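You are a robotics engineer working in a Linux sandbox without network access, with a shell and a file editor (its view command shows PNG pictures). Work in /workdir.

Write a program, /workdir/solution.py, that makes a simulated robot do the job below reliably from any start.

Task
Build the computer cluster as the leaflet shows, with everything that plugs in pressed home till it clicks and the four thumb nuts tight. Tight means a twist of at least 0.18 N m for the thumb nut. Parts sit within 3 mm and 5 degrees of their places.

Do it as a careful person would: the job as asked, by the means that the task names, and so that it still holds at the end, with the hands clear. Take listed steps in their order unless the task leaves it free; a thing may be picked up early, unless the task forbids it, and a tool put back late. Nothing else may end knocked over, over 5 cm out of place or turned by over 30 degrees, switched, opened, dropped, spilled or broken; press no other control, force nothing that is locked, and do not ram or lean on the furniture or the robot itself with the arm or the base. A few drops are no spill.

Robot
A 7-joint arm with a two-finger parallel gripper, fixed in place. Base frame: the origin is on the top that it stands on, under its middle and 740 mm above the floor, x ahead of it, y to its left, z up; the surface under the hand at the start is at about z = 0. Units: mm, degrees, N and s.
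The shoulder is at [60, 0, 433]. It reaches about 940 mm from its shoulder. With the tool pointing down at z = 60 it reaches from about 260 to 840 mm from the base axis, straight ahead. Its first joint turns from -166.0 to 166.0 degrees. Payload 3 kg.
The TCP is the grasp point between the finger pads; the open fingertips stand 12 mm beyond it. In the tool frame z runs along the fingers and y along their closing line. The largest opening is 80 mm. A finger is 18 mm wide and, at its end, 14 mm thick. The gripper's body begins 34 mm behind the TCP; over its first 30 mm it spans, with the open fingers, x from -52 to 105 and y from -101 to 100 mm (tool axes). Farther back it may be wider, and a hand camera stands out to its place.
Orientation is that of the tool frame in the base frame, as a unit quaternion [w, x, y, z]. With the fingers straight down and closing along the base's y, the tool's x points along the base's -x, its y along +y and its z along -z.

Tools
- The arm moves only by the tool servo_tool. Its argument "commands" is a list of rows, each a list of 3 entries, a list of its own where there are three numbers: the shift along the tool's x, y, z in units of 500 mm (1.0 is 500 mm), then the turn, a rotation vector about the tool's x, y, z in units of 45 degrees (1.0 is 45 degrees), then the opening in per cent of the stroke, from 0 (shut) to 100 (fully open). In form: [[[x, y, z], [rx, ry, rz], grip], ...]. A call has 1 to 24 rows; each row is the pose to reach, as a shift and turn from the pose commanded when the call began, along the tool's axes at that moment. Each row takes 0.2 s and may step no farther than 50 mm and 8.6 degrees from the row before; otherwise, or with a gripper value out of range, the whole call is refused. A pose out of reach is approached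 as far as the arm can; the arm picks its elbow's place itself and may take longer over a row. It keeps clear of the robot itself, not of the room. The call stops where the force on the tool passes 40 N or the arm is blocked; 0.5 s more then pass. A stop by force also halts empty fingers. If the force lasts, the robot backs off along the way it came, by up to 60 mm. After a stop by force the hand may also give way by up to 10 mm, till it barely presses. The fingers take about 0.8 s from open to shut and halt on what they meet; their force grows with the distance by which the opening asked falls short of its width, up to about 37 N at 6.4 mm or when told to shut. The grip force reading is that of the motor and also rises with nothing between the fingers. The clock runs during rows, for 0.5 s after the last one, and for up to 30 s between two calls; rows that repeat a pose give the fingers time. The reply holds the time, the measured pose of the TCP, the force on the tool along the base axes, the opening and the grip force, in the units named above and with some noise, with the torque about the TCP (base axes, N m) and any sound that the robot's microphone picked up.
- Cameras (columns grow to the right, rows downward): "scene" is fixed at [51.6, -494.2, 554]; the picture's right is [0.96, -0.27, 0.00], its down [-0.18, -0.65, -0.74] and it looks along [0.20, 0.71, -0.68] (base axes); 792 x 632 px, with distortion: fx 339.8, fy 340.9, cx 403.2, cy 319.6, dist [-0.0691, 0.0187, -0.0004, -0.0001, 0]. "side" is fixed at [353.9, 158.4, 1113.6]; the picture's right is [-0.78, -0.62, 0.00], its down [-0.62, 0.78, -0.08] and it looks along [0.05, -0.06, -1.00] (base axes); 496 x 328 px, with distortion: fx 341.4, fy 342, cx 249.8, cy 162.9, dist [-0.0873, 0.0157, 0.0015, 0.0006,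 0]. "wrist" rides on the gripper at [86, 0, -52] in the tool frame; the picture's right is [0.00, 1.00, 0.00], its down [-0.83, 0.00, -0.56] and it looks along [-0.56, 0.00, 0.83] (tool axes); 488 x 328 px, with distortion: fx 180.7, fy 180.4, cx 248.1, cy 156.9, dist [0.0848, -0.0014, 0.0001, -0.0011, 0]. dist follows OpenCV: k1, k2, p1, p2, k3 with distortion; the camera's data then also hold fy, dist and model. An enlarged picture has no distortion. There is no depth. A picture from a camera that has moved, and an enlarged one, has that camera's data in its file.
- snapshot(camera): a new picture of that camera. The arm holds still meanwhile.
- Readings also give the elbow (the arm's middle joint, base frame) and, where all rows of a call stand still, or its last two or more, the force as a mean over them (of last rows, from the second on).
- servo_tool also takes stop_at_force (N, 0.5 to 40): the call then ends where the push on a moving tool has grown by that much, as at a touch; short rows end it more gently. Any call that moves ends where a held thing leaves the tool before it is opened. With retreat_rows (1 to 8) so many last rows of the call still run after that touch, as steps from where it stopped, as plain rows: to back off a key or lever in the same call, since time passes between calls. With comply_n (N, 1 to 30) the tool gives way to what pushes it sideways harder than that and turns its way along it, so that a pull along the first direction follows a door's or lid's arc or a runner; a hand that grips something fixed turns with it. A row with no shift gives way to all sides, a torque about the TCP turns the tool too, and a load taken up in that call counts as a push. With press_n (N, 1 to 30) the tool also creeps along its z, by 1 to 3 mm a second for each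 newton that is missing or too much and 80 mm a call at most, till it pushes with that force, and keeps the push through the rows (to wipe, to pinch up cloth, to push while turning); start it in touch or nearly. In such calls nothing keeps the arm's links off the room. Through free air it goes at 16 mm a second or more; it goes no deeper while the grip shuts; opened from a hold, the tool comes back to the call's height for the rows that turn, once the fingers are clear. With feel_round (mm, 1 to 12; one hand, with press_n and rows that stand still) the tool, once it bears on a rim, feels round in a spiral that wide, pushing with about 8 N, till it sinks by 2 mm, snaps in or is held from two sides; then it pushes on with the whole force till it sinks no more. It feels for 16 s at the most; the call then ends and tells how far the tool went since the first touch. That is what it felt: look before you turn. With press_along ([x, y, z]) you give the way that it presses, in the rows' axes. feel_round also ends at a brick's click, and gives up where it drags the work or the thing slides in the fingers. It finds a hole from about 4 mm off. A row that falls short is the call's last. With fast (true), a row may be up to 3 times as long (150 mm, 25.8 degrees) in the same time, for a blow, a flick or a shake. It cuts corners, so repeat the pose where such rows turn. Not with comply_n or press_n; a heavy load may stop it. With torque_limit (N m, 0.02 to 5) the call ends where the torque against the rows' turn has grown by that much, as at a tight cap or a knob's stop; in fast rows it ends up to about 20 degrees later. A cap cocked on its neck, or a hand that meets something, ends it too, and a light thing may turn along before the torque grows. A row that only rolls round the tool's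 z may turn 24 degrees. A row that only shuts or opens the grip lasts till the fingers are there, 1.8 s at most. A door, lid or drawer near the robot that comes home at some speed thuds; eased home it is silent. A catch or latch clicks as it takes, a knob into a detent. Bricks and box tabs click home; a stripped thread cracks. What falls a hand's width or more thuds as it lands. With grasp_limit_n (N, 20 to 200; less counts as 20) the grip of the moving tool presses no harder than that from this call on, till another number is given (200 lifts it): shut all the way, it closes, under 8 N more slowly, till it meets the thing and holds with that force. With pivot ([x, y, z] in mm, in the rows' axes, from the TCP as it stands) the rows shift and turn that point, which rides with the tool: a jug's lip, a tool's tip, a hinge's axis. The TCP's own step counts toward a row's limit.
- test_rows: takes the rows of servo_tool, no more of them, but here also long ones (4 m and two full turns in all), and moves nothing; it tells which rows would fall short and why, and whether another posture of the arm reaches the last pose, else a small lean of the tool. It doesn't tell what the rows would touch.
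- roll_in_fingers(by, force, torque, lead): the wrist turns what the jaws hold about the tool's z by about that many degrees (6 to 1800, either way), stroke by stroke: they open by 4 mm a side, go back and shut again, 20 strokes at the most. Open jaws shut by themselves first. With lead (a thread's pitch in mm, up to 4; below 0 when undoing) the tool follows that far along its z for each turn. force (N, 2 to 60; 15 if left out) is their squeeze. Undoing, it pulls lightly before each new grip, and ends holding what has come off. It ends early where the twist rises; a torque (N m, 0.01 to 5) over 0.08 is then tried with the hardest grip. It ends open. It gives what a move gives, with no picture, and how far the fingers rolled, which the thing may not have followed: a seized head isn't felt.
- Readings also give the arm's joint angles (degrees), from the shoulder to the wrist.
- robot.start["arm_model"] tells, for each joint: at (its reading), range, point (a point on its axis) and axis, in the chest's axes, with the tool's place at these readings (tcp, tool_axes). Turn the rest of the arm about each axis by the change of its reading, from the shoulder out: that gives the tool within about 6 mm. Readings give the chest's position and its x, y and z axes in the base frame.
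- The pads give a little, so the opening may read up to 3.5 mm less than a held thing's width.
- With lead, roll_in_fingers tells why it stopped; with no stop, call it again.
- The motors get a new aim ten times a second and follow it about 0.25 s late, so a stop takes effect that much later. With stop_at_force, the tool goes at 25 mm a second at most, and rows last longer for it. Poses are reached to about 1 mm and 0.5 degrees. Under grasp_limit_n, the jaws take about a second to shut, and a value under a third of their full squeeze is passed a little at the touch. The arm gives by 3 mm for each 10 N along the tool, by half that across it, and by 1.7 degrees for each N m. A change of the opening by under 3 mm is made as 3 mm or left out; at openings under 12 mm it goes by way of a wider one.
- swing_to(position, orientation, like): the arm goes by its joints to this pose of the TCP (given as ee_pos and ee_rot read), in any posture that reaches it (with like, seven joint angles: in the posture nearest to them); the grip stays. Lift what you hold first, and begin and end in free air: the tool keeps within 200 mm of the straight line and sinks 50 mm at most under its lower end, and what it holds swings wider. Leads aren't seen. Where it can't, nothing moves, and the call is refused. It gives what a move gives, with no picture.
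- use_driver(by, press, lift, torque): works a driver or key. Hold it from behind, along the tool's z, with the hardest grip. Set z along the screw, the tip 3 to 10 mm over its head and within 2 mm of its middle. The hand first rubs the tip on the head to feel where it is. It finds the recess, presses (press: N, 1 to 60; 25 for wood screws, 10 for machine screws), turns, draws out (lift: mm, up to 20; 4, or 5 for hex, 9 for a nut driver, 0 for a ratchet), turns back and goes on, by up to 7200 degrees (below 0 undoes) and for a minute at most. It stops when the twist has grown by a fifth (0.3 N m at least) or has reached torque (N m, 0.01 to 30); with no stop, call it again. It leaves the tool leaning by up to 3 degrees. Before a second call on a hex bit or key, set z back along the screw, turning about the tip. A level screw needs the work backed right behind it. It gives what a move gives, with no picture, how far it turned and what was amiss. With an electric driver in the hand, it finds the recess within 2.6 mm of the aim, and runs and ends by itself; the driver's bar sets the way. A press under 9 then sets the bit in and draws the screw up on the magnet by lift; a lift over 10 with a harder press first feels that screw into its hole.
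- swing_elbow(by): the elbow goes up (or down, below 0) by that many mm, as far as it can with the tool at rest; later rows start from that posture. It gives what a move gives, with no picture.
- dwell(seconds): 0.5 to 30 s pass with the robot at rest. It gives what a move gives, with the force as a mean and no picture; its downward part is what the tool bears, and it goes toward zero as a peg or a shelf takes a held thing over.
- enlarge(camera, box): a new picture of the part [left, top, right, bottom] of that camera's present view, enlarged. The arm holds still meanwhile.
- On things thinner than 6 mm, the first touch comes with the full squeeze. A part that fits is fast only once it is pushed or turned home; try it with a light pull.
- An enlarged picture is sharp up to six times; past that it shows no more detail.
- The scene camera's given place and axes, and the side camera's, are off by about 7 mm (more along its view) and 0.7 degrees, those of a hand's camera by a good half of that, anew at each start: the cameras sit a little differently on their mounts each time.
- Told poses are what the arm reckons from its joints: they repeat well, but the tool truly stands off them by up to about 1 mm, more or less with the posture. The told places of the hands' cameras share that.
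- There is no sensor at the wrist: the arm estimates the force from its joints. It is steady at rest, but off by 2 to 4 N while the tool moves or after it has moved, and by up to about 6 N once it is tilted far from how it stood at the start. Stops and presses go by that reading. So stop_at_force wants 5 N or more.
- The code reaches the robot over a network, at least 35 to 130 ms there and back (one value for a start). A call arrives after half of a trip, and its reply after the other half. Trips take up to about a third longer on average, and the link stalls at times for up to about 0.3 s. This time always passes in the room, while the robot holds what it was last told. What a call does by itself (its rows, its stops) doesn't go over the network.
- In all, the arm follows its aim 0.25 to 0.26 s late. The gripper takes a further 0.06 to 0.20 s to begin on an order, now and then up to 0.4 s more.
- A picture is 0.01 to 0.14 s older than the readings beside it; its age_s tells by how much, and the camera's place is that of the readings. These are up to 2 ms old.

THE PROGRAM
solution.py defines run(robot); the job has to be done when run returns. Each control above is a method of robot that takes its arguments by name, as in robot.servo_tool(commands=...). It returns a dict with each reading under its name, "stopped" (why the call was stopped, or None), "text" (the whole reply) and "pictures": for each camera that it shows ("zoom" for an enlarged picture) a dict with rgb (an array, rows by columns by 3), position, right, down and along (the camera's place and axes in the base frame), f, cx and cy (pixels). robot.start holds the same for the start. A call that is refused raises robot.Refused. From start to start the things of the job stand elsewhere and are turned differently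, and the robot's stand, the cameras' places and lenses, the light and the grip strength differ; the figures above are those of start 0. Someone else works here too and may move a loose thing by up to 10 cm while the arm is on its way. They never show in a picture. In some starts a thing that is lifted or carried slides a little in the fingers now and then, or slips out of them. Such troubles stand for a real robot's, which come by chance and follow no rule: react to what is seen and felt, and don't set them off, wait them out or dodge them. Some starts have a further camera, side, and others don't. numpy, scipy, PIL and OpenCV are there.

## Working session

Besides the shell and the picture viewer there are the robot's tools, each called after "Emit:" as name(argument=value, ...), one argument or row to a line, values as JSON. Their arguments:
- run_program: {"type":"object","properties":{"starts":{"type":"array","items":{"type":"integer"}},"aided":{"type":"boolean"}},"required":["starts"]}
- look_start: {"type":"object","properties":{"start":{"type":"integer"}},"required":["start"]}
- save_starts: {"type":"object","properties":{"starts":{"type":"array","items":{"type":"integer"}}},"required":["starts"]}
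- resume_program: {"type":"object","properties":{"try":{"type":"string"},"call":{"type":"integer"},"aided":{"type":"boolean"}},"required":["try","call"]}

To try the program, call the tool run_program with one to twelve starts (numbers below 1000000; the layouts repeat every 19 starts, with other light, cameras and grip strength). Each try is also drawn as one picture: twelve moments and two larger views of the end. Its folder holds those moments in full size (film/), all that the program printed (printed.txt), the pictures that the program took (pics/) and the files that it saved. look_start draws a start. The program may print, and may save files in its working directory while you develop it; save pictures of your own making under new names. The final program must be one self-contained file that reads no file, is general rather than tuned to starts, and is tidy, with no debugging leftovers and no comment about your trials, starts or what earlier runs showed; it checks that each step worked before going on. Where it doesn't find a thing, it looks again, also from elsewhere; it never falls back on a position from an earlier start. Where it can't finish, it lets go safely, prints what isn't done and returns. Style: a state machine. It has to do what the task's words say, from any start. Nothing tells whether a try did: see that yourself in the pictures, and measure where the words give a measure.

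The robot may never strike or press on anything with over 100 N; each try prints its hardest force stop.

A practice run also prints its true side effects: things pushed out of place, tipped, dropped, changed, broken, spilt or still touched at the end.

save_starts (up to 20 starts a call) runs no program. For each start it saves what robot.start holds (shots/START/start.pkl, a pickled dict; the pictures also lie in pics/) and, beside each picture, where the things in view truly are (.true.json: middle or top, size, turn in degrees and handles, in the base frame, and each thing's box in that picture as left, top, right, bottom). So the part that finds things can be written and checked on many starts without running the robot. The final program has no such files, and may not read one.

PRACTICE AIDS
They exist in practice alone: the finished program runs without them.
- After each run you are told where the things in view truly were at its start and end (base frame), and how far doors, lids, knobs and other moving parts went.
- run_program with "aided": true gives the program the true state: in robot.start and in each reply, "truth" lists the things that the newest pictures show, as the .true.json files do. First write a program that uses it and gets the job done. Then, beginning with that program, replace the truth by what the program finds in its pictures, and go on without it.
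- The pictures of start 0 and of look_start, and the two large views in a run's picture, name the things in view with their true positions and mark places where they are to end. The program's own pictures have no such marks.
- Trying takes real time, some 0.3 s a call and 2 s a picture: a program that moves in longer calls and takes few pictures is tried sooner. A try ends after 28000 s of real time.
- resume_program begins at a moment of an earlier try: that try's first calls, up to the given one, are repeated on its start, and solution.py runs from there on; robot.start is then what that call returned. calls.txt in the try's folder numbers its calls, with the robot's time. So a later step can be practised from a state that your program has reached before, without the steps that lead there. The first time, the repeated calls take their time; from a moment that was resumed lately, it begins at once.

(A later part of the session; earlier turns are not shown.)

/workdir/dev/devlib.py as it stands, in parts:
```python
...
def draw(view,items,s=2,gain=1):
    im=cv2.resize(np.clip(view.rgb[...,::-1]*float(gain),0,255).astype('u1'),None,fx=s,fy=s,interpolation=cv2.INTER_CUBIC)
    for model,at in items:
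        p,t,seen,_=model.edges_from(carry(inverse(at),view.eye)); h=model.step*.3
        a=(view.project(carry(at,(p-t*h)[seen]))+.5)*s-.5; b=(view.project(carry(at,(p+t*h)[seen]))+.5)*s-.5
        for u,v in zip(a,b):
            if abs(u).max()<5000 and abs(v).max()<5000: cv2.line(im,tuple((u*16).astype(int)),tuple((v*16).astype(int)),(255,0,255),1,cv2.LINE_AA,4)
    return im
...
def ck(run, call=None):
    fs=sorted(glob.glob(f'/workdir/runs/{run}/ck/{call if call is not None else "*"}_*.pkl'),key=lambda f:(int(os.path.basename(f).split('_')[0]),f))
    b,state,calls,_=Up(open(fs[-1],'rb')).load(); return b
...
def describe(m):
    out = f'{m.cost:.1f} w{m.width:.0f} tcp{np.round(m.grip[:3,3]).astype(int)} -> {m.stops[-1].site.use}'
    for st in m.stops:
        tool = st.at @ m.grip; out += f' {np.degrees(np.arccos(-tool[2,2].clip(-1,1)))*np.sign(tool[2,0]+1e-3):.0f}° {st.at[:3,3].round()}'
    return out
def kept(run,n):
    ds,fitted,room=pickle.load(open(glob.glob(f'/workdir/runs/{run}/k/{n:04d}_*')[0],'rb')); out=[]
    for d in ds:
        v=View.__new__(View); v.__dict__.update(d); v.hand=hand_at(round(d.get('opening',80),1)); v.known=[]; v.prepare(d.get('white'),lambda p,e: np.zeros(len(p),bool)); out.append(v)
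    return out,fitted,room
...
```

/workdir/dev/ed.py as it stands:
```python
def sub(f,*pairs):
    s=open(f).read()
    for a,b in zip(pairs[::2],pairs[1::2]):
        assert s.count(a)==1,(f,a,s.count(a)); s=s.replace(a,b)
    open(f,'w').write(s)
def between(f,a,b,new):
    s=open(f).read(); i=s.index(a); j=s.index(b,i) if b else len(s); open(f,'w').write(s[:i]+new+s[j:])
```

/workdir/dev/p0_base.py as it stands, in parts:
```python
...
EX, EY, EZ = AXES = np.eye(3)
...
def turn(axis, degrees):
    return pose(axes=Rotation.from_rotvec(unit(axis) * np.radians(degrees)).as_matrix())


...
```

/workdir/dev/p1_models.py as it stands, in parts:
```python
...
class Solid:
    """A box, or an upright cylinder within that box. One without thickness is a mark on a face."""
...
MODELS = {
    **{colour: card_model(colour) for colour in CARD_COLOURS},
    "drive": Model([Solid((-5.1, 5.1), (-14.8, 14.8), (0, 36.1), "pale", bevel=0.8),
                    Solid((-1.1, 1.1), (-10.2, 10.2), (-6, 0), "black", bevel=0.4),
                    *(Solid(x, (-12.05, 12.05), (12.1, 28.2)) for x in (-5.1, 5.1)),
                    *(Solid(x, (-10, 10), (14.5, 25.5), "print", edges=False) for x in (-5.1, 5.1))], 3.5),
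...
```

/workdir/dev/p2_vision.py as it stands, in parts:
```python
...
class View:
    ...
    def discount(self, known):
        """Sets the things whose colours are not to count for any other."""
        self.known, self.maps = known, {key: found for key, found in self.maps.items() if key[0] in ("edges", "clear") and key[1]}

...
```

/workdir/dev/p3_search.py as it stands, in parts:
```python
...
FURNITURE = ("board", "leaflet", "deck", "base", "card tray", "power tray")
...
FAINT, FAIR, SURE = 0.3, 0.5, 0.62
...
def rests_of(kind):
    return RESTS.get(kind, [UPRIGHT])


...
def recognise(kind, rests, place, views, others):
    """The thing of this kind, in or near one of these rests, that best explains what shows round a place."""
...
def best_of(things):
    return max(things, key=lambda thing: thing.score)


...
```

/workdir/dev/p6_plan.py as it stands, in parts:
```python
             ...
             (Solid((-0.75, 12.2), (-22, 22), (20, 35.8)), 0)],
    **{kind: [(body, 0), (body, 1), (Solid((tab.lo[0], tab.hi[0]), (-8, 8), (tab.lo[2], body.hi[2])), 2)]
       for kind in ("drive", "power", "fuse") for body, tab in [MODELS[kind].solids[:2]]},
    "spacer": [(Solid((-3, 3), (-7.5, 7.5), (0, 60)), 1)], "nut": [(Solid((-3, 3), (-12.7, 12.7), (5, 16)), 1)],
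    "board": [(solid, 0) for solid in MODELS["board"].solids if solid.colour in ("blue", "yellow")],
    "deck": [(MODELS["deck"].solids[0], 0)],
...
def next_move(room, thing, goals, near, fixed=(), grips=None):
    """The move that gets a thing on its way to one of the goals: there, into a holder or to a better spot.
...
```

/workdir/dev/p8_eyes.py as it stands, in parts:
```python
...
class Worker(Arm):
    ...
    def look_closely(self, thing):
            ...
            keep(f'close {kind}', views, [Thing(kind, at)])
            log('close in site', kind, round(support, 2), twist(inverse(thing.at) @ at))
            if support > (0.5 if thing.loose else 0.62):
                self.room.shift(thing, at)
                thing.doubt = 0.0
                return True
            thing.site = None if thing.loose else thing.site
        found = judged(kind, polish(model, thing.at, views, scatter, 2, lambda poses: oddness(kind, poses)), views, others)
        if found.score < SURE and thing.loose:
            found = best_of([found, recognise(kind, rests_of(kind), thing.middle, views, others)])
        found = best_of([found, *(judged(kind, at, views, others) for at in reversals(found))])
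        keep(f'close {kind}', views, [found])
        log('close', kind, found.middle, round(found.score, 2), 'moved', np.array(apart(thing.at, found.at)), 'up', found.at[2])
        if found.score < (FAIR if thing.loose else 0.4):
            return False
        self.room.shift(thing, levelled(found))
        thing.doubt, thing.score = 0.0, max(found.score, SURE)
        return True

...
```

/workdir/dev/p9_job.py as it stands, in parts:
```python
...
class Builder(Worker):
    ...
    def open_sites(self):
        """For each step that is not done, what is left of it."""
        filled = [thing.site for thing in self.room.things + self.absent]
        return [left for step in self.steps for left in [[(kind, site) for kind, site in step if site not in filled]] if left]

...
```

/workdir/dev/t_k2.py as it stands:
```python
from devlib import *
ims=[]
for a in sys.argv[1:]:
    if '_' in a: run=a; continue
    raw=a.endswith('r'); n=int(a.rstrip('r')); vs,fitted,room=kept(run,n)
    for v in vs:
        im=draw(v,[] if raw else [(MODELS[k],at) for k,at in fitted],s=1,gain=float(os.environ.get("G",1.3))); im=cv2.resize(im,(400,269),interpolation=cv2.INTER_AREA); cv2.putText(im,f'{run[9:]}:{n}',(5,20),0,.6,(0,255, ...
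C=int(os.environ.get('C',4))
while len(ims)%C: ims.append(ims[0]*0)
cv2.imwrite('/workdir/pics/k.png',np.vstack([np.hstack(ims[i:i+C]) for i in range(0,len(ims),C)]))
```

View /workdir/pics/k50.png

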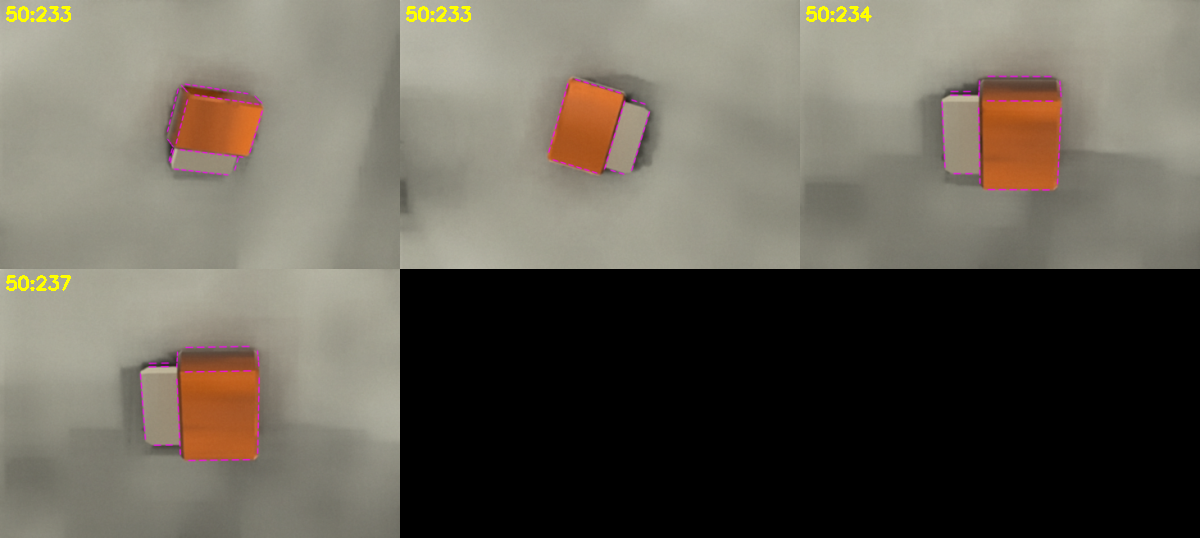

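View /workdir/pics/k.png

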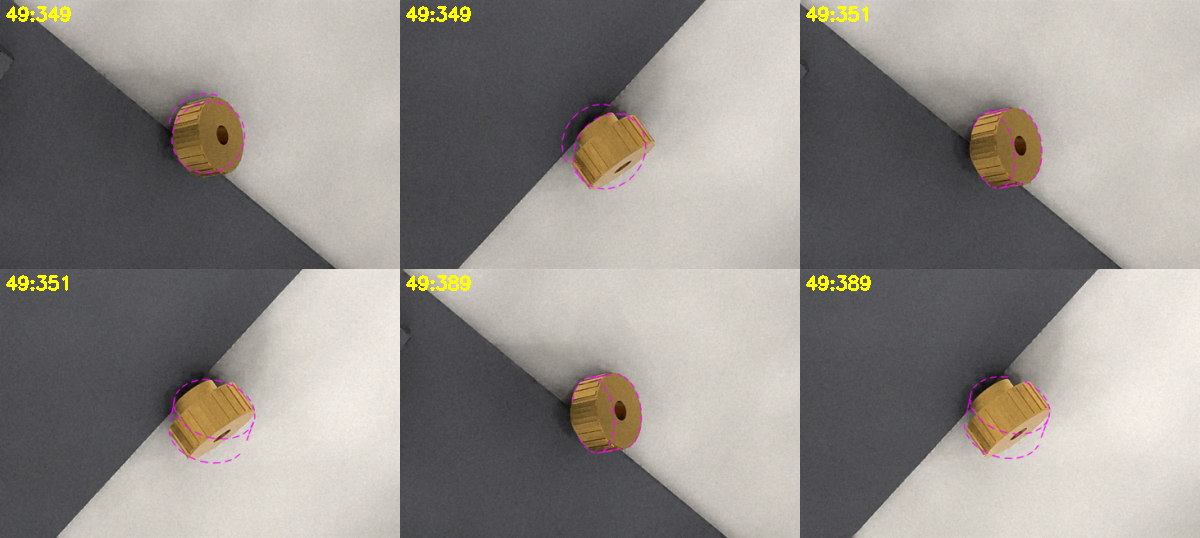

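```bash
cd /workdir/dev; cat p3_search.py; grep -n "def polish" -A32 p2_vision.py; grep -n "def judged" -A16 p2_vision.py; cat devlib.py | head -60
```

```text
# ----------------------------------------------------------------------------- finding things

PLUGS = (*CARD_COLOURS, "drive", "power", "fuse")
UPRIGHT, ON_BACK = np.eye(4), turn(EY, -90)
RESTS = {**{kind: [ON_BACK, turn(EY, 90), turn(EX, 90), turn(EX, -90), turn(EX, 180), UPRIGHT] for kind in PLUGS},
         "spacer": [UPRIGHT, turn(EX, 90)], "nut": [UPRIGHT, turn(EX, 180), turn(EX, 90)], "leaflet": [turn(EX, 60)]}
FURNITURE = ("board", "leaflet", "deck", "base", "card tray", "power tray")
FIXTURES = ("stand", "cluster", "leaflet", "base", "card tray", "power tray")
FAINT, FAIR, SURE = 0.3, 0.5, 0.62
DOUBT = 3.0  # mm by which a thing may be off till it is seen from near by


def rests_of(kind):
    return RESTS.get(kind, [UPRIGHT])


class Thing:
    """One thing on the table, where it is believed to be."""

    def __init__(self, kind, at, score=1.0):
        self.kind, self.model, self.at, self.score = kind, MODELS[kind], at, score
        self.site, self.doubt, self.moves, self.drags, self.failed = None, DOUBT, 0, 0, []

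    @property
    def loose(self):
        """Whether it is a part that is not built in yet."""
        return self.kind not in FIXTURES and (self.site is None or self.site.use == "holder")

    @property
    def root(self):
        """The thing on the table that carries it."""
        return self.site.host.root if self.site else self

    @property
    def middle(self):
        return carry(self.at, self.model.middle)

    @property
    def corners(self):
        return carry(self.at, self.model.corners)

    def distance(self, points):
        return self.model.distance(carry(inverse(self.at), points))


def grounded(places, things):
    """The places, each on the table or on the highest plate that lies there."""
    places = places * [1.0, 1.0, 0.0]
    for thing in things:
        if thing.kind in FURNITURE and thing.kind != "leaflet":
            plate = max(thing.model.solids, key=lambda solid: solid.half[0])
            on = (np.abs(carry(inverse(thing.at), places)) < plate.half)[:, :2].all(1)
            places[on, 2] = np.maximum(places[on, 2], thing.at[2, 3] + plate.hi[2])
    return places


def resting(model, axes, places):
    """Poses of a model, turned so, with its middle over these places and its lowest point at their height."""
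    poses = np.tile(axes, (len(places), 1, 1))
    poses[:, :3, 3] = places - np.r_[carry(axes, model.middle)[:2], lowest(axes, model.shell)]
    return poses


def headings(kind, rest, grain):
    """The ways that a thing may be turned on the table, in steps that move its rim by about two grains."""
    if kind in ("spacer", "nut") and abs(rest[2, 2]) > 0.9:
        return [rest]
    full = 180 if kind in ("base", "deck", "spacer") else 360
    return [turn(EZ, yaw) @ rest for yaw in spread(0, full, np.degrees(2 * grain / MODELS[kind].radius))]


def grain_of(kind):
    return float(np.clip(MODELS[kind].radius / 9, 2.2, 12))


def tried(kind, rests, places, views, grain, samples):
    """A pose for each rest, heading and place, and how well each explains the pictures."""
    model = MODELS[kind]
    poses = [resting(model, axes, places) for rest in rests for axes in headings(kind, rest, grain)]
    return np.array(poses), np.array([likeness(model, like, views, grain, samples) for like in poses])


def peaks(marks, scores, gap, count):
    """The best few of some points or poses, of which no two have all their marks within gap."""
    left, found = np.argsort(-scores)[:min(3000, (scores > 0).sum())], []
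    while len(found) < count and len(left):
        found.append(left[0])
        left = left[np.linalg.norm(marks[left] - marks[left[0]], axis=-1).max(-1) > gap]
    return found


def sightings(kind, rests, places, views, count):
    """The places where something most like this kind of thing shows; places gives places at a step."""
    grain = grain_of(kind)
    places = places(2.6 * grain)
    scores = np.max([likeness(MODELS[kind], resting(MODELS[kind], axes, places), views, 3 * grain, 8)
                     for rest in rests for axes in headings(kind, rest, 5 * grain)], axis=0)
    places = places[np.argsort(-scores)[:min(600, (scores > 0.2 * scores.max()).sum())]]
    places = (places[:, None] + 0.65 * grain * lattice([-1, 1], [-1, 1], [0])).reshape(-1, 3)
    if not len(places):
        return places
    scores = tried(kind, rests, places, views, 1.3 * grain, 30)[1].max(0)
    return places[peaks(places[:, None], scores, min(0.6 * MODELS[kind].radius + 6, 80), count)]


def oddness(kind, poses):
    """How unlikely poses are for a thing at rest: sunk into the table, high up, tilted or turned over."""
    foot = lowest(poses, MODELS[kind].shell[::3])
    leans = np.degrees(np.arccos((poses[:, 2, :3] @ np.array([rest[2, :3] for rest in rests_of(kind)]).T).clip(-1, 1)))
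    return 0.02 * np.maximum(-foot - 1, 0) + 0.001 * (np.abs(foot) + leans.min(1) + leans[:, 0].clip(0, 70))


def judged(kind, at, views, others):
    """A thing at the pose near this one that fits the edges, with a score for how well it explains the pictures."""
    model, near = MODELS[kind], [other for other in others if other.distance(carry(at, MODELS[kind].middle)) < 60]
    doubt = (30, 30, 0.3, 0.1, 0.1, 30) if kind in FIXTURES else (30, 30, 30, 8, 8, 30)
    covers = [other for other in near if other.kind not in FURNITURE or other.site]
    at, support = fit(model, at, views, doubt, 0.5 * grain_of(kind) + 1, covers, shift(*carry(at, model.middle)))
    gap = min([lowest(at, model.shell)] + [other.distance(carry(at, model.shell[::3])).min() for other in near])
    sunk, afloat = max(-gap - 2.5, 0), np.clip(gap - 3, 0, 15) * (kind != "leaflet")
    colour = likeness(model, at[None], views, 0.4 * grain_of(kind), 90)[0]
    return Thing(kind, at, np.sqrt(colour * support) - oddness(kind, at[None])[0] - 0.02 * sunk - 0.006 * afloat)


def recognise(kind, rests, place, views, others):
    """The thing of this kind, in or near one of these rests, that best explains what shows round a place."""
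    model, grain, small = MODELS[kind], grain_of(kind), kind not in FURNITURE
    views = [view for view in views if view.shows(place, 1.2 * model.radius)]
    ground = grounded(place[None], others if small else [])
    places = ground + lattice(*[np.arange(-2, 3) * grain] * 2, [0, 7, 14, 21] if small else [0])
    scatter = (grain, grain, 4, 9, 9, 7) if small else (grain / 2, grain / 2, 0.01, 0.01, 0.01, 400 / model.radius)
    poses, scores = tried(kind, rests, places, views, grain, 40)
    poses, scores, found = poses.reshape(-1, 4, 4), scores.ravel(), [Thing(kind, shift(*(place - model.middle)), 0.0)]
    for k in peaks(carry(poses, model.corners[::7]), scores, 3.5 * grain, 4):
        if scores[k] > max(0.8 * scores.max(), 0.1):
            at = polish(model, poses[k], views, scatter, 0.7 * grain, lambda trials: oddness(kind, trials))
            found.append(judged(kind, at, views, others))
    return best_of(found)


def levelled(thing):
    """The thing's pose, laid flat on the table if it nearly lies so."""
    up = max((rest[2, :3] for rest in rests_of(thing.kind)), key=lambda up: up @ thing.at[2, :3])
    lean = Rotation.align_vectors([EZ], [thing.at[:3, :3] @ up])[0]
    at = pose(axes=lean.as_matrix() @ thing.at[:3, :3])
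    at = moved(at, thing.middle - carry(at, thing.model.middle))
    foot, slight = lowest(at, thing.model.corners), np.degrees(lean.magnitude()) < min(5, 100 / thing.model.radius)
    if thing.kind in FURNITURE:
        return at if slight else thing.at
    return moved(at, -foot / 2 * EZ) if slight and abs(foot + 0.3) < 0.9 else thing.at


def best_of(things):
    return max(things, key=lambda thing: thing.score)


def reversals(thing):
    """The poses in which a plug-in part looks much the same: end for end, and the power module also back to front."""
    centre = shift(z=thing.model.solids[0].middle[2])
    axes = AXES if thing.kind == "power" else [EX] * (thing.kind in PLUGS)
    return [thing.at @ centre @ turn(axis, 180) @ inverse(centre) for axis in axes]


def reconsidered(thing, views, others):
    """The thing, or one of its kind in another rest where that explains the pictures better."""
    rests = rests_of(thing.kind)
    if thing.score > SURE or len(rests) == 1:
        return thing
    return best_of([thing, recognise(thing.kind, rests, thing.middle, views, others)])


def hunt(wanted, rests, places, views, others):
    """The likeliest things of some kinds that look alike; wanted tells how many of each, rests how many rests to try."""
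    total, found = sum(wanted.values()), []
    sites = np.vstack([sightings(kind, rests_of(kind)[:rests], places, views, 2 * count + 1 + 9 * (kind == "leaflet"))
                       for kind, count in wanted.items()])
    for k in peaks(sites[:, None], np.arange(len(sites), 0, -1), 12, len(sites)):
        if sum(thing.score > SURE for thing in found) < total:
            new = best_of([recognise(kind, rests_of(kind)[:rests], sites[k], views, others) for kind in wanted])
            twins = [thing for thing in found if np.linalg.norm(thing.middle - new.middle) < 0.6 * new.model.radius]
            found = [thing for thing in found if thing not in twins] + [best_of([new, *twins])]
    found = [reconsidered(thing, views, others) for thing in sorted(found, key=lambda thing: -thing.score)[:total + 1]]
    found.sort(key=lambda thing: -thing.score)
    log('hunt', [(t.kind, t.middle.round().tolist(), round(float(t.score), 2)) for t in found])
    return [thing for kind, count in wanted.items() for thing in [t for t in found if t.kind == kind and t.score > FAINT][:count]]


275:def polish(model, at, views, scatter, grain, cost=lambda poses: 0, axes=AXES):
276-    """Improves a pose by rounds of random trials; scatter holds the mm and degrees of the first, in the given axes."""
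277-    random, scatter = np.random.default_rng(0), np.array(scatter, float)
278-    for _ in range(6):
279-        trials = random.normal(size=(160, 6)) * scatter * np.minimum(np.arange(160), 1)[:, None]
280-        poses = nudged(at, model.middle, trials, axes)
281-        scores = likeness(model, poses, views, grain) - cost(poses)
282-        best = trials[np.argsort(-scores)[:14]]
283-        at = nudged(at, model.middle, best[:6].mean(0, keepdims=True), axes)[0]
284-        scatter, grain = 0.35 * scatter + 0.65 * best.std(0), grain * 0.85
285-    return at
286-
287-
288-def nudged(at, middle, twists, axes):
289-    """Many poses: at, shifted along some axes and turned about them through its point middle."""
290-    poses = np.tile(at, (len(twists), 1, 1))
291-    poses[:, :3, :3] = Rotation.from_rotvec(twists[:, 3:] @ axes.T, degrees=True).as_matrix() @ at[:3, :3]
292-    poses[:, :3, 3] = carry(at, middle) + twists[:, :3] @ axes.T - poses[:, :3, :3] @ middle
293-    return poses
294-
295-
296-class Imprint:
297-    """How a thing in the hand looks: points on it, evenly spread in a picture, and the edges that show at them."""
298-
299-    def __init__(self, model, at, view, covers):
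300-        points = np.vstack([solid.skin_samples(model.step / 7, rim=True) for solid in model.solids if solid.hard])
301-        points = np.random.default_rng(0).permutation(points[view.inside(view.project(carry(at, points[:, :3])), 4)])[:30000]
302-        points = carry(at, points[:, :3] + 0.3 * points[:, 3:])
303-        points = points[view.sees(points, covers) & ~model.hides(carry(inverse(at), points), carry(inverse(at), view.eye))]
304-        self.marks = {}
305-        for level, cell in ((1, 3), (3, 8)) * (len(points) > 200):
306-            even = points[np.sort(np.unique(view.project(points) // cell, axis=0, return_index=True)[1])[:1000 * 4 // (level + 1)]]
307-            self.marks[level] = carry(inverse(at), even), self.edges(even[None], view, level)[0]
import os; os.environ["OPENBLAS_NUM_THREADS"]="1"
import glob,pickle,os,sys
HERE=os.path.dirname(os.path.abspath(__file__))
def log(*a): print(*a)
def keep(*a): pass
for f in sorted(glob.glob(HERE+'/p[0-9]_*.py')): exec(compile(open(f).read(),f,'exec'))
from sheet import sheet
np.set_printoptions(precision=2,suppress=True,linewidth=160)
def draw(view,items,s=2,gain=1):
    im=cv2.resize(np.clip(view.rgb[...,::-1]*float(gain),0,255).astype('u1'),None,fx=s,fy=s,interpolation=cv2.INTER_CUBIC)
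    for model,at in items:
        p,t,seen,_=model.edges_from(carry(inverse(at),view.eye)); h=model.step*.3
        a=(view.project(carry(at,(p-t*h)[seen]))+.5)*s-.5; b=(view.project(carry(at,(p+t*h)[seen]))+.5)*s-.5
        for u,v in zip(a,b):
            if abs(u).max()<5000 and abs(v).max()<5000: cv2.line(im,tuple((u*16).astype(int)),tuple((v*16).astype(int)),(255,0,255),1,cv2.LINE_AA,4)
    return im
def load_views(path):
    out=[]
    for d in pickle.load(open(path,'rb')):
        v=View.__new__(View); v.__dict__.update({k:x for k,x in d.items() if k in('rgb','f','centre','size','told','tool','opening','camera','eye','axes')}); v.hand=hand_at(round(d.get('opening',80),1)); v.known=[]; v.prepare(d.get('white'),lambda p,e: np.zeros(len(p),bool)); out.append(v)
    return out
def ortho(v,at,xr,yr,s):
    x,y=np.meshgrid(np.arange(*xr,1/s),np.arange(yr[1],yr[0],-1/s)); P=carry(at,np.stack([x,y,0*x],-1)); px=v.project(P)
    return sample(v.rgb[...,::-1].copy(),px),v.inside(px)&((P-v.eye)@v.axes[:,2]>10)
def gridlines(im,xr,yr,s,step):
    for a in range(int(np.ceil(xr[0]/step))*step,int(xr[1]),step): X=int((a-xr[0])*s); cv2.line(im,(X,0),(X,im.shape[0]),(255,160,0),1); cv2.putText(im,str(a),(X+1,11),0,.4,(0,0,255),1)
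    for a in range(int(np.ceil(yr[0]/step))*step,int(yr[1]),step): Y=int((yr[1]-a)*s); cv2.line(im,(0,Y),(im.shape[1],Y),(255,160,0),1); cv2.putText(im,str(a),(1,Y-1),0,.4,(0,0,255),1)
    return im
import json,time
def run_dir(s): return sorted(d for d in glob.glob(f'/workdir/runs/0*_start{s}') if os.path.exists(d+'/fine.pkl'))[-1]
def chain_for(s): return Chain(pickle.load(open(f'/workdir/shots/{s%19}/start.pkl','rb')))
def truth(s):
    seen={}
    for f in sorted(glob.glob(f'/workdir/shots/{s%19}/pics/*.true.json')):
        for t in json.load(open(f))['things']: seen[(t['name'],tuple(t['centre']))]=t
    K={'carrier':'board','fan':'deck'}
    for t in seen.values(): n=t['name'].replace(' computer card','').replace('plug-in ','').split()[0]; t['kind']=K.get(n,n)
    return list(seen.values())

class Up(pickle.Unpickler):
    def persistent_load(self, p):
        return MODELS[p[1]] if p[0] == 'model' else globals()[p[1]] if p[0] == 'class' else None
def ck(run, call=None):
    fs=sorted(glob.glob(f'/workdir/runs/{run}/ck/{call if call is not None else "*"}_*.pkl'),key=lambda f:(int(os.path.basename(f).split('_')[0]),f))
    b,state,calls,_=Up(open(fs[-1],'rb')).load(); return b
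def mark(*a): pass
def describe(m):
    out = f'{m.cost:.1f} w{m.width:.0f} tcp{np.round(m.grip[:3,3]).astype(int)} -> {m.stops[-1].site.use}'
    for st in m.stops:
        tool = st.at @ m.grip; out += f' {np.degrees(np.arccos(-tool[2,2].clip(-1,1)))*np.sign(tool[2,0]+1e-3):.0f}° {st.at[:3,3].round()}'
    return out
def kept(run,n):
    ds,fitted,room=pickle.load(open(glob.glob(f'/workdir/runs/{run}/k/{n:04d}_*')[0],'rb')); out=[]
    for d in ds:
        v=View.__new__(View); v.__dict__.update(d); v.hand=hand_at(round(d.get('opening',80),1)); v.known=[]; v.prepare(d.get('white'),lambda p,e: np.zeros(len(p),bool)); out.append(v)
    return out,fitted,room
def why(room,t,sites,n=10,here=True):
    ends=[[Site("here",None,guises(t))],sites]
    g=grips_of(t.kind,ends)
    for sites in ends:
```

```bash
cd /workdir/dev; cat > /tmp/e1.py <<'E'
from ed import *
sub('p3_search.py', '''class Thing:
    """One thing''', '''def leanings(kind):
    """The ways that a thing may lean on another."""
    if kind in ("spacer", "nut"):
        return [turn(EX, lean) for lean in (30, 50, 70, 115, 145)]
    return [turn(axis, lean) @ rest for rest in rests_of(kind)[:2] for axis in (EX, EY) for lean in (-55, -28, 28, 55)]


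class Thing:
    """One thing''')
sub('p8_eyes.py', '''        if found.score < SURE and thing.loose:
            found = best_of([found, recognise(kind, rests_of(kind), thing.middle, views, others)])
''', '''        for rests in [rests_of(kind)] + [leanings(kind)] * (kind not in FURNITURE):
            if found.score < SURE and thing.loose:
                found = best_of([found, recognise(kind, rests, thing.middle, views, others)])
''')
sub('p6_plan.py', '''    **{kind: [(body, 0), (body, 1), (Solid((tab.lo[0], tab.hi[0]), (-8, 8), (tab.lo[2], body.hi[2])), 2)]
       for kind in ("drive", "power", "fuse") for body, tab in [MODELS[kind].solids[:2]]},
''', '''    **{kind: [(body, 0), (body, 1), (Solid((tab.lo[0], tab.hi[0]), (-8, 8), (tab.lo[2], body.hi[2])), 2)]
       for kind in ("drive", "power") for body, tab in [MODELS[kind].solids[:2]]},
    "fuse": [(MODELS["fuse"].solids[0], axis) for axis in (0, 1)],
''')
E
PYTHONPATH=. python3 /tmp/e1.py; cat > t_lean.py <<'E'
from devlib import *
ims=[]
for n in (349,351,389):
    views,fitted,room=kept('027_start49',n); kind,at=fitted[0]
    others=[Thing(k,a) for k,a in room if np.linalg.norm(a[:3,3]-at[:3,3])>25 or k!=kind]
    for v in views: v.discount(others)
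    t=time.time(); f=recognise(kind,leanings(kind),Thing(kind,at).middle,views,others)
    print(n,f.score,f.middle,f.at[2],time.time()-t)
    ims+=[draw(v,[(f.model,f.at)],1) for v in views]
cv2.imwrite('/workdir/pics/k.png',np.vstack([np.hstack(ims[:3]),np.hstack(ims[3:])]))
b=ck('027_start49'); room=b.room
room.things=[t for t in room.things if not(t.kind=='nut' and t.loose)]; f.doubt=0; room.things.append(f)
goals=[s for k,s in b.open_sites()[0]][:1]
m=next_move(room,f,goals,b.q,(f,)); print(m and describe(m))
E
python3 t_lean.py; grep -n '"drive"\|"power"' p1_models.py
```

```text
349 0.7544327732808185 [336.98 -55.53  11.21] [-0.16  0.65  0.74  5.3 ] 0.3932011127471924
351 0.7477786503260189 [336.76 -55.87  11.15] [-0.21  0.64  0.74  5.23] 0.2834045886993408
389 0.7378731145937324 [337.24 -56.39  12.1 ] [-0.22  0.64  0.74  6.19] 0.27756595611572266
6.3 w25 tcp[ 2  0 19] -> table -7° [343. -58.   6.] 35° [ 475. -300.    0.]
248:    "drive": Model([Solid((-5.1, 5.1), (-14.8, 14.8), (0, 36.1), "pale", bevel=0.8),
252:    "power": Model([Solid((-10, 10), (-19, 19), (0, 26.5), "pale", bevel=1.2),
```

```bash
cd /workdir/dev; n=$(grep -n -E "PICK blue|DRAG" ../runs/027_start51/log.txt | head -1 | cut -d: -f1); sed -n "$((n-4)),$((n+95))p" ../runs/027_start51/log.txt | sed -E 's/ +/ /g; s/ wall .*//' | grep -v -E "== choose|travel 0" | cut -c1-200
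```

```text
== clear_base call 143 t 138
CORNERED blue [184.26 90.03 7.92]
== drag call 143 t 138
DRAG blue True [[ -0.38 0.26 -0.89]
 [187.18 80.52 33.93]] [ 0. 53.46 0. ]
 travel 60 3
== inspect call 153 t 186
 travel 30 3
 travel 15 1
[4] close blue [184.31 143.58 7.48] 0.73 moved [1.34 0.45] up [ 1. -0. 0.01 3.13]
== clear_base call 165 t 201
CORNERED blue [184.31 143.58 7.72]
== drag call 165 t 201
DRAG blue True [[ -0.52 -0.62 -0.59]
 [194.31 169.17 31.17]] [-84.26 70.71 0. ]
 travel 60 2
== inspect call 174 t 250
[5] close blue [100.16 209.45 7.92] 0.73 moved [4.72 0.77] up [ 1. -0. -0. 3.74]
== clear_base call 182 t 260
CORNERED blue [100.16 209.45 7.94]
== drag call 182 t 260
DRAG blue True [[ -0.1 -0.52 -0.85]
 [ 77.59 230.34 31.81]] [ 0. 110. 0.]
 travel 90 2
 ! 186 servo_tool {'stop_at_force': 12} {'out of reach, approached as far as the arm can': "row 3 (row 3: the arm would meet the robot's body; short by "} [-0.9, -0.8, -2.4]
 ! 187 servo_tool {'stop_at_force': 8} {'out of reach, approached as far as the arm can': "row 1 (row 1: the arm would meet the robot's body; short by "} [-0.9, -0.8, -2.4]
 ! 188 servo_tool {'press_n': 8, 'press_along': [-0.5212163875545457, -0.07361840500121991, 0.8502433815030056]} {'out of reach, approached as far as the arm can': "row 1 (row 1: the arm would meet th
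== inspect call 190 t 304
[6] close blue [ 99.57 319.51 7.94] 0.0 moved [25.39 90.75] up [ 0. 0. 1. -9.56]
== search_near call 196 t 310
[7] hunt [('blue', [100.0, 209.0, 12.0], 0.69), ('blue', [107.0, 233.0, 33.0], 0.5)]
== clear_base call 216 t 328
CORNERED blue [100.33 209.45 11.94]
== inspect call 216 t 328
[8] close blue [100.11 209.82 8.2 ] 0.71 moved [3.17 3.39] up [ 1. 0.01 -0. 3.96]
== clear_base call 222 t 340
== inspect call 222 t 340
[9] close board [218.82 426.89 5.73] 0.73 moved [0.26 0.14] up [ 0. 0. 1. -0.07]
== inspect call 231 t 352
[10] close drive [301.01 475.97 13.08] 0.77 moved [2.64 5.64] up [ 0.87 -0.08 0.49 5.69]
== pick call 237 t 358
PICK drive 1.9 w30 tcp[11 0 25] -> table 30° [312. 469. 6.] 0° [ 60. 600. 5.]
[11] glance drive 0.82 [ 0.09 -0.31 0.12] [-0.27 0.01 -0.13]
at grip [ 0.09 -0.42 -0.49 -0.12 -0.1 0.07]
[12] note drive 0.43 [-0.08 -0.01 -0.12 0. -0.24 0. ] 29.0
== lift call 248 t 372
[13] load drive 0.86 [-0. -0. 0.] 29.0 
[14] note drive 0.68 [-0.17 0.07 -0.08 0.23 0.01 -0.56] 29.0
== bring call 251 t 375
[15] load drive 0.85 [-0. 0. 0.] 29.0 
== put_down call 254 t 381
 ! 256 servo_tool {'stop_at_force': 6} {'stopped': 'stopped in row 5: the force on the tool changed by as much a'} [-0.3, -0.1, 0.3]
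== release call 256 t 386
opened [-0.05 0.1 -0.43] [-0.1, -0.2, 0.0]
== inspect call 258 t 388
[16] close board [218.78 427.02 5.85] 0.74 moved [0.18 0.05] up [-0. 0. 1. 0.05]
== inspect call 267 t 397
[17] close drive [295.25 412.39 8.93] 0.78 moved [0.69 3.01] up [ 1. 0.04 -0.05 9.67]
== pick call 273 t 404
PICK drive 2.3 w30 tcp[12 0 15] -> table -8° [305. 401. 10.] -5° [ 60. 500. 5.]
[18] glance drive 0.68 [-0.14 0.25 -0.29] [-0.01 0.23 0.02]
at grip [ 0.19 -0.25 -0.41 0.39 0.05 0.16]
[19] note drive 0.34 [-0.05 -0.01 -0.05 0.01 0.12 -0.01] 29.0
== lift call 284 t 417
```

```bash
cd /workdir/dev; n=$(grep -n -E "PICK blue" ../runs/027_start51/log.txt | head -1 | cut -d: -f1); sed -n "$((n-2)),\$p" ../runs/027_start51/log.txt | sed -E 's/ +/ /g; s/ wall .*//' | grep -v -E "== choose|travel 0|== inspect" | cut -c1-220 | head -70
```

```text
== pick call 349 t 498
PICK blue 15.6 w36 tcp[14 32 18] -> table 30° [117. 206. 4.] 30° [182. 450. 4.]
 travel 75 2
[33] glance blue 0.0 [0. 0. 0.] [-0. -0. -0.]
FAULT the blue is not where it was
== recover call 355 t 510
[34] close red [357.27 480.32 9.4 ] 0.78 moved [1.79 1.53] up [ 0.99 0.02 -0.16 7.92]
[35] close card tray [355.43 353.34 7.32] 0.83 moved [0.35 0.04] up [ 0. -0. 1. -0.43]
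== pick call 371 t 530
PICK red 5.9 w44 tcp[17 0 36] -> holder -34° [348. 465. 8.] 65° [349. 277. 16.]
[36] glance red 0.69 [-0.35 0.06 0.18] [ 0.11 0.12 -0.1 ]
at grip [-0. 0.54 -0.12 0.11 0.17 -0.16]
[37] note red 0.28 [-0.02 -0. -0.02 0.01 -0.11 -0.01] 43.0
== lift call 382 t 542
[38] load red 0.8 [-0. -0. -0.] 43.0 
[39] note red 0.62 [ 0.06 -0.15 -0.35 -0.21 0.56 0.3 ] 43.0
== bring call 385 t 545
== align call 387 t 552
[40] load red 0.71 [ 0. 0. -0.] 43.0 
[41] glance card tray 0.74 [-0.15 0.54 0.17] [ 0.01 0.01 -0.29]
[42] load red 0.73 [-0. -0. 0.] 43.0 
[43] glance card tray 0.84 [ 0.1 0.21 -0.01] [-0.01 0.03 0.24]
== insert call 399 t 561
 standoff [ 0.53 -0.17 0.18] [0.0, -0.5, 0.2]
 standoff [ 0.53 -0.17 0.18] [0.0, -0.5, 0.2]
[44] load red 0.74 [ 0. 0. -0.] 43.0 
== release call 405 t 567
opened [-0.11 -0.03 -0.45] [0.1, -0.6, 0.6]
[45] glance red 0.6 [0.88 0.17 0.16] [-0.36 0.23 -0.1 ]
[46] close in site board 0.8 [-0.84 -0.78 -0.13 -0.05 0.08 -0.03]
== pick call 418 t 581
PICK red 2.2 w13 tcp[ 6 0 40] -> goal -0° [350. 278. 14.] 0° [304. 123. 28.]
[47] glance red 0.7 [ 0.33 -0.85 -0.2 ] [0.07 0.07 0.07]
at grip [ 0.47 -0.82 0.52 0.39 0.03 0.01]
[48] note red 0.7 [-0.01 -0.02 -0.01 -0.01 0.01 -0.02] 11.9
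== lift call 429 t 597
[49] load red 0.94 [0. 0. 0.] 11.9 
[50] note red 0.7 [-0.35 0.15 0.11 -0.25 0.42 -0.08] 11.9
== bring call 432 t 600
 travel 15 4
== align call 437 t 609
[51] load red 0.89 [0. 0. 0.] 11.9 
[52] glance board 0.61 [ 0.09 -0.05 0.28] [-0. 0.03 -0.07]
[53] load red 0.89 [ 0. 0. -0.] 11.9 
[54] glance board 0.67 [ 0.58 -0.21 0.57] [ 0.01 -0. 0.07]
== insert call 449 t 618
 ! 453 servo_tool {'stop_at_force': 6} {'stopped': 'stopped in row 5: the force on the tool changed by as much a'} [0.1, -1.7, -0.2]
 standoff [ 0.14 -0.23 5.18] [0.1, -1.7, -0.2]
 ! 454 servo_tool {'press_n': 28, 'press_along': [0.013999188047093268, 0.00599965202018283, 0.9998840067276098], 'feel_round': 3} {'stopped': 'stopped in row 4: it sank and bears again, or is held from t', 'the tool wen
felt [-0.5, -0.3, -5.8]
== release call 454 t 627
opened [-0.78 0.24 1.03] [0.7, -0.7, -0.5]
[55] close yellow [459.62 150.39 7.55] 0.78 moved [0.64 2.14] up [ 1. -0. 0.01 3.2 ]
== pick call 464 t 640
PICK yellow 8.9 w44 tcp[18 0 35] -> table -20° [476. 144. 3.] -20° [208. 500. 4.]
 travel 45 1
[56] glance yellow 0.65 [ 0.31 -0.7 0.24] [0.03 0.14 0.03]
at grip [ 0.6 -0.36 0.12 -0.08 0.11 0.08]
[57] note yellow 0.49 [-0.03 -0.01 -0.03 0.01 -0.01 0.02] 43.0
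== lift call 476 t 656
[58] load yellow 0.73 [-0. 0. 0.] 43.0 
[59] note yellow 0.67 [ 0.12 0.03 -0.02 0.1 0.4 -0.38] 43.0
== bring call 479 t 658
[60] load yellow 0.77 [-0.18 0.39 3.93] 43.0 SLID
== replan call 485 t 668
REPLAN yellow 4.4 w44 tcp[18 0 36] -> holder 66° [369. 321. 16.]
== bring call 485 t 668
== align call 487 t 674
[61] load yellow 0.69 [-0.76 0.49 3.4 ] 43.0 SLID
== replan call 492 t 678
```

```bash
cd /workdir/dev; grep -n -E "PICK|DRAG|FAULT|glance blue|close blue|EARLY|out of reach|PRESS" ../runs/027_start51/log.txt | sed -E 's/ +/ /g' | cut -c1-150 | tail -48; C=2 python3 t_k2.py 027_start51 33 8; grep -n "def sees" -A14 p2_vision.py; grep -n '"stand"' p1_models.py
```

```text
164:PICK drive 2.3 w30 tcp[12 0 15] -> table -8° [305. 401. 10.] -5° [ 60. 500. 5.]
192:PICK board 3.2 w13 tcp[ 8 1 16] -> goal 0° [219. 427. -0.] 0° [282. 50. 16.]
216:PICK blue 15.6 w36 tcp[14 32 18] -> table 30° [117. 206. 4.] 30° [182. 450. 4.]
218:[33] glance blue 0.0 [0. 0. 0.] [-0. -0. -0.]
219:FAULT the blue is not where it was
234:PICK red 5.9 w44 tcp[17 0 36] -> holder -34° [348. 465. 8.] 65° [349. 277. 16.]
264:PICK red 2.2 w13 tcp[ 6 0 40] -> goal -0° [350. 278. 14.] 0° [304. 123. 28.]
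293:PICK yellow 8.9 w44 tcp[18 0 35] -> table -20° [476. 144. 3.] -20° [208. 500. 4.]
337:PICK yellow 1.9 w13 tcp[ 6 0 40] -> goal 1° [385. 361. 15.] 0° [305. 83. 28.]
364:[78] close blue [ 99.91 209.58 7.89] 0.71 moved [0.34 0.56] up [ 1. 0.01 -0. 3.64]
372:PICK purple 5.1 w44 tcp[17 0 22] -> holder -25° [438. 445. 3.] 65° [390. 365. 17.]
396:PICK purple 2.0 w13 tcp[ 6 0 40] -> goal 0° [387. 362. 14.] 0° [306. 3. 29.]
407:FAULT the purple is not in the fingers
437:PICK purple 7.7 w44 tcp[17 0 21] -> table 5° [421. 56. 4.] 5° [208. 500. 4.]
460:PICK purple 6.1 w44 tcp[17 0 27] -> holder 51° [207. 500. 4.] -40° [346. 275. 16.]
484:PICK purple 3.5 w13 tcp[ 6 0 40] -> goal -0° [344. 274. 14.] 0° [306. 3. 29.]
608:DRAG blue False [[ -0.08 -0.76 -0.64]
611: ! 943 servo_tool {'stop_at_force': 12} {'out of reach, approached as far as the arm can': "row 3 (row 3: the arm would meet the robot's body; sho
612: ! 944 servo_tool {'stop_at_force': 8} {'out of reach, approached as far as the arm can': "row 1 (row 1: the arm would meet the robot's body; shor
616:[141] close blue [ -9.5 218.9 7.92] 0.0 moved [25.39 90.76] up [ 0. 0. 1. -9.58]
626:FAULT the arm did not get through
638:FAULT the arm did not get through
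649:[143] close blue [102.57 219.58 7.83] 0.54 moved [31.37 91.37] up [ 1. -0.01 0. 3.55]
652:PICK blue 11.6 w36 tcp[17 25 18] -> table 30° [120. 216. 4.] 30° [208. 500. 4.]
654:[144] glance blue 0.13 [-0.45 -1.91 -0.01] [ 0.05 -0. 0.01]
655:FAULT the blue is not where it was
661:[145] close blue [ 99.98 209.42 8.05] 0.73 moved [10.48 0.16] up [ 1. -0. -0. 3.83]
664:DRAG blue False [[ 0. -0.77 -0.64]
667: ! 1006 servo_tool {'stop_at_force': 12} {'out of reach, approached as far as the arm can': "row 3 (row 3: the arm would meet the robot's body; sh
668: ! 1007 servo_tool {'stop_at_force': 8} {'out of reach, approached as far as the arm can': "row 1 (row 1: the arm would meet the robot's body; sho
669: ! 1008 servo_tool {'stop_at_force': 15} {'out of reach, approached as far as the arm can': "row 17 (row 17: the arm would meet the robot's body; 
673:[146] close blue [ 23.84 221.51 7.81] 0.01 moved [ 4.42 10.24] up [ 1. -0.02 0.04 2.94]
684:[148] close blue [100.37 208.69 7.4 ] 0.73 moved [1.57 1.82] up [ 1. -0. 0.01 2.94]
687:DRAG blue False [[ 0.06 -0.77 -0.63]
690: ! 1044 servo_tool {'stop_at_force': 12} {'out of reach, approached as far as the arm can': "row 3 (row 3: the arm would meet the robot's body; sh
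691: ! 1045 servo_tool {'stop_at_force': 8} {'out of reach, approached as far as the arm can': "row 1 (row 1: the arm would meet the robot's body; sho
695:[149] close blue [-10.73 224.2 7.57] 0.01 moved [ 38.48 174.17] up [ 1. -0.02 -0.06 4.4 ]
705:[151] close blue [ 99.96 209.62 7.93] 0.74 moved [2.85 3.72] up [ 1. -0. -0. 3.76]
708:DRAG blue False [[ -0.09 -0.76 -0.65]
711: ! 1075 servo_tool {'stop_at_force': 12} {'out of reach, approached as far as the arm can': "row 3 (row 3: the arm would meet the robot's body; sh
712: ! 1076 servo_tool {'stop_at_force': 8} {'out of reach, approached as far as the arm can': "row 1 (row 1: the arm would meet the robot's body; sho
713: ! 1077 servo_tool {'stop_at_force': 15} {'out of reach, approached as far as the arm can': "row 4 (row 4: the arm would meet the robot's body; sh
717:[152] close blue [100.16 209.48 8.2 ] 0.7 moved [12.39 0.51] up [1. 0.01 0. 3.91]
720:DRAG blue False [[ -0.06 -0.77 -0.63]
723: ! 1089 servo_tool {'stop_at_force': 12} {'out of reach, approached as far as the arm can': "row 3 (row 3: the arm would meet the robot's body; sh
724: ! 1090 servo_tool {'stop_at_force': 8} {'out of reach, approached as far as the arm can': "row 1 (row 1: the arm would meet the robot's body; sho
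728:[153] close blue [-12.12 219.83 8.68] 0.02 moved [ 6.26 17.44] up [ 1. -0.01 0.01 4.25]
738:[155] close blue [100.13 209.82 8.03] 0.74 moved [2.83 4.35] up [ 1. 0. -0.01 3.87]
59:    def sees(self, points, covers):
60-        """Which points neither the hand nor one of some things hides."""
61-        seen = np.ones(len(points), bool)
62-        for cover, place in [(self.hand, self.tool), *((other.model, other.at) for other in covers)]:
63-            back = inverse(place)
64-            seen[seen] = ~cover.hides(carry(back, points[seen]), carry(back, self.eye))
65-        return seen
66-
67-    def ground(self, pixels, z):
68-        """Where the rays through these pixels meet the level z."""
69-        ray = np.insert((pixels - self.centre) / self.f, 2, 1, axis=-1) @ self.axes.T
70-        return self.eye + ray * ((z - self.eye[2]) / np.minimum(ray[..., 2:], -1e-3))
71-
72-    def scale(self, point):
73-        """Pixels to the mm at a point."""
264:    "stand": Model([Solid((-180, 147), (-127, 217), (68, 100)), Solid((-200, -180), (-127, 217), (100, 900))], 12),
```

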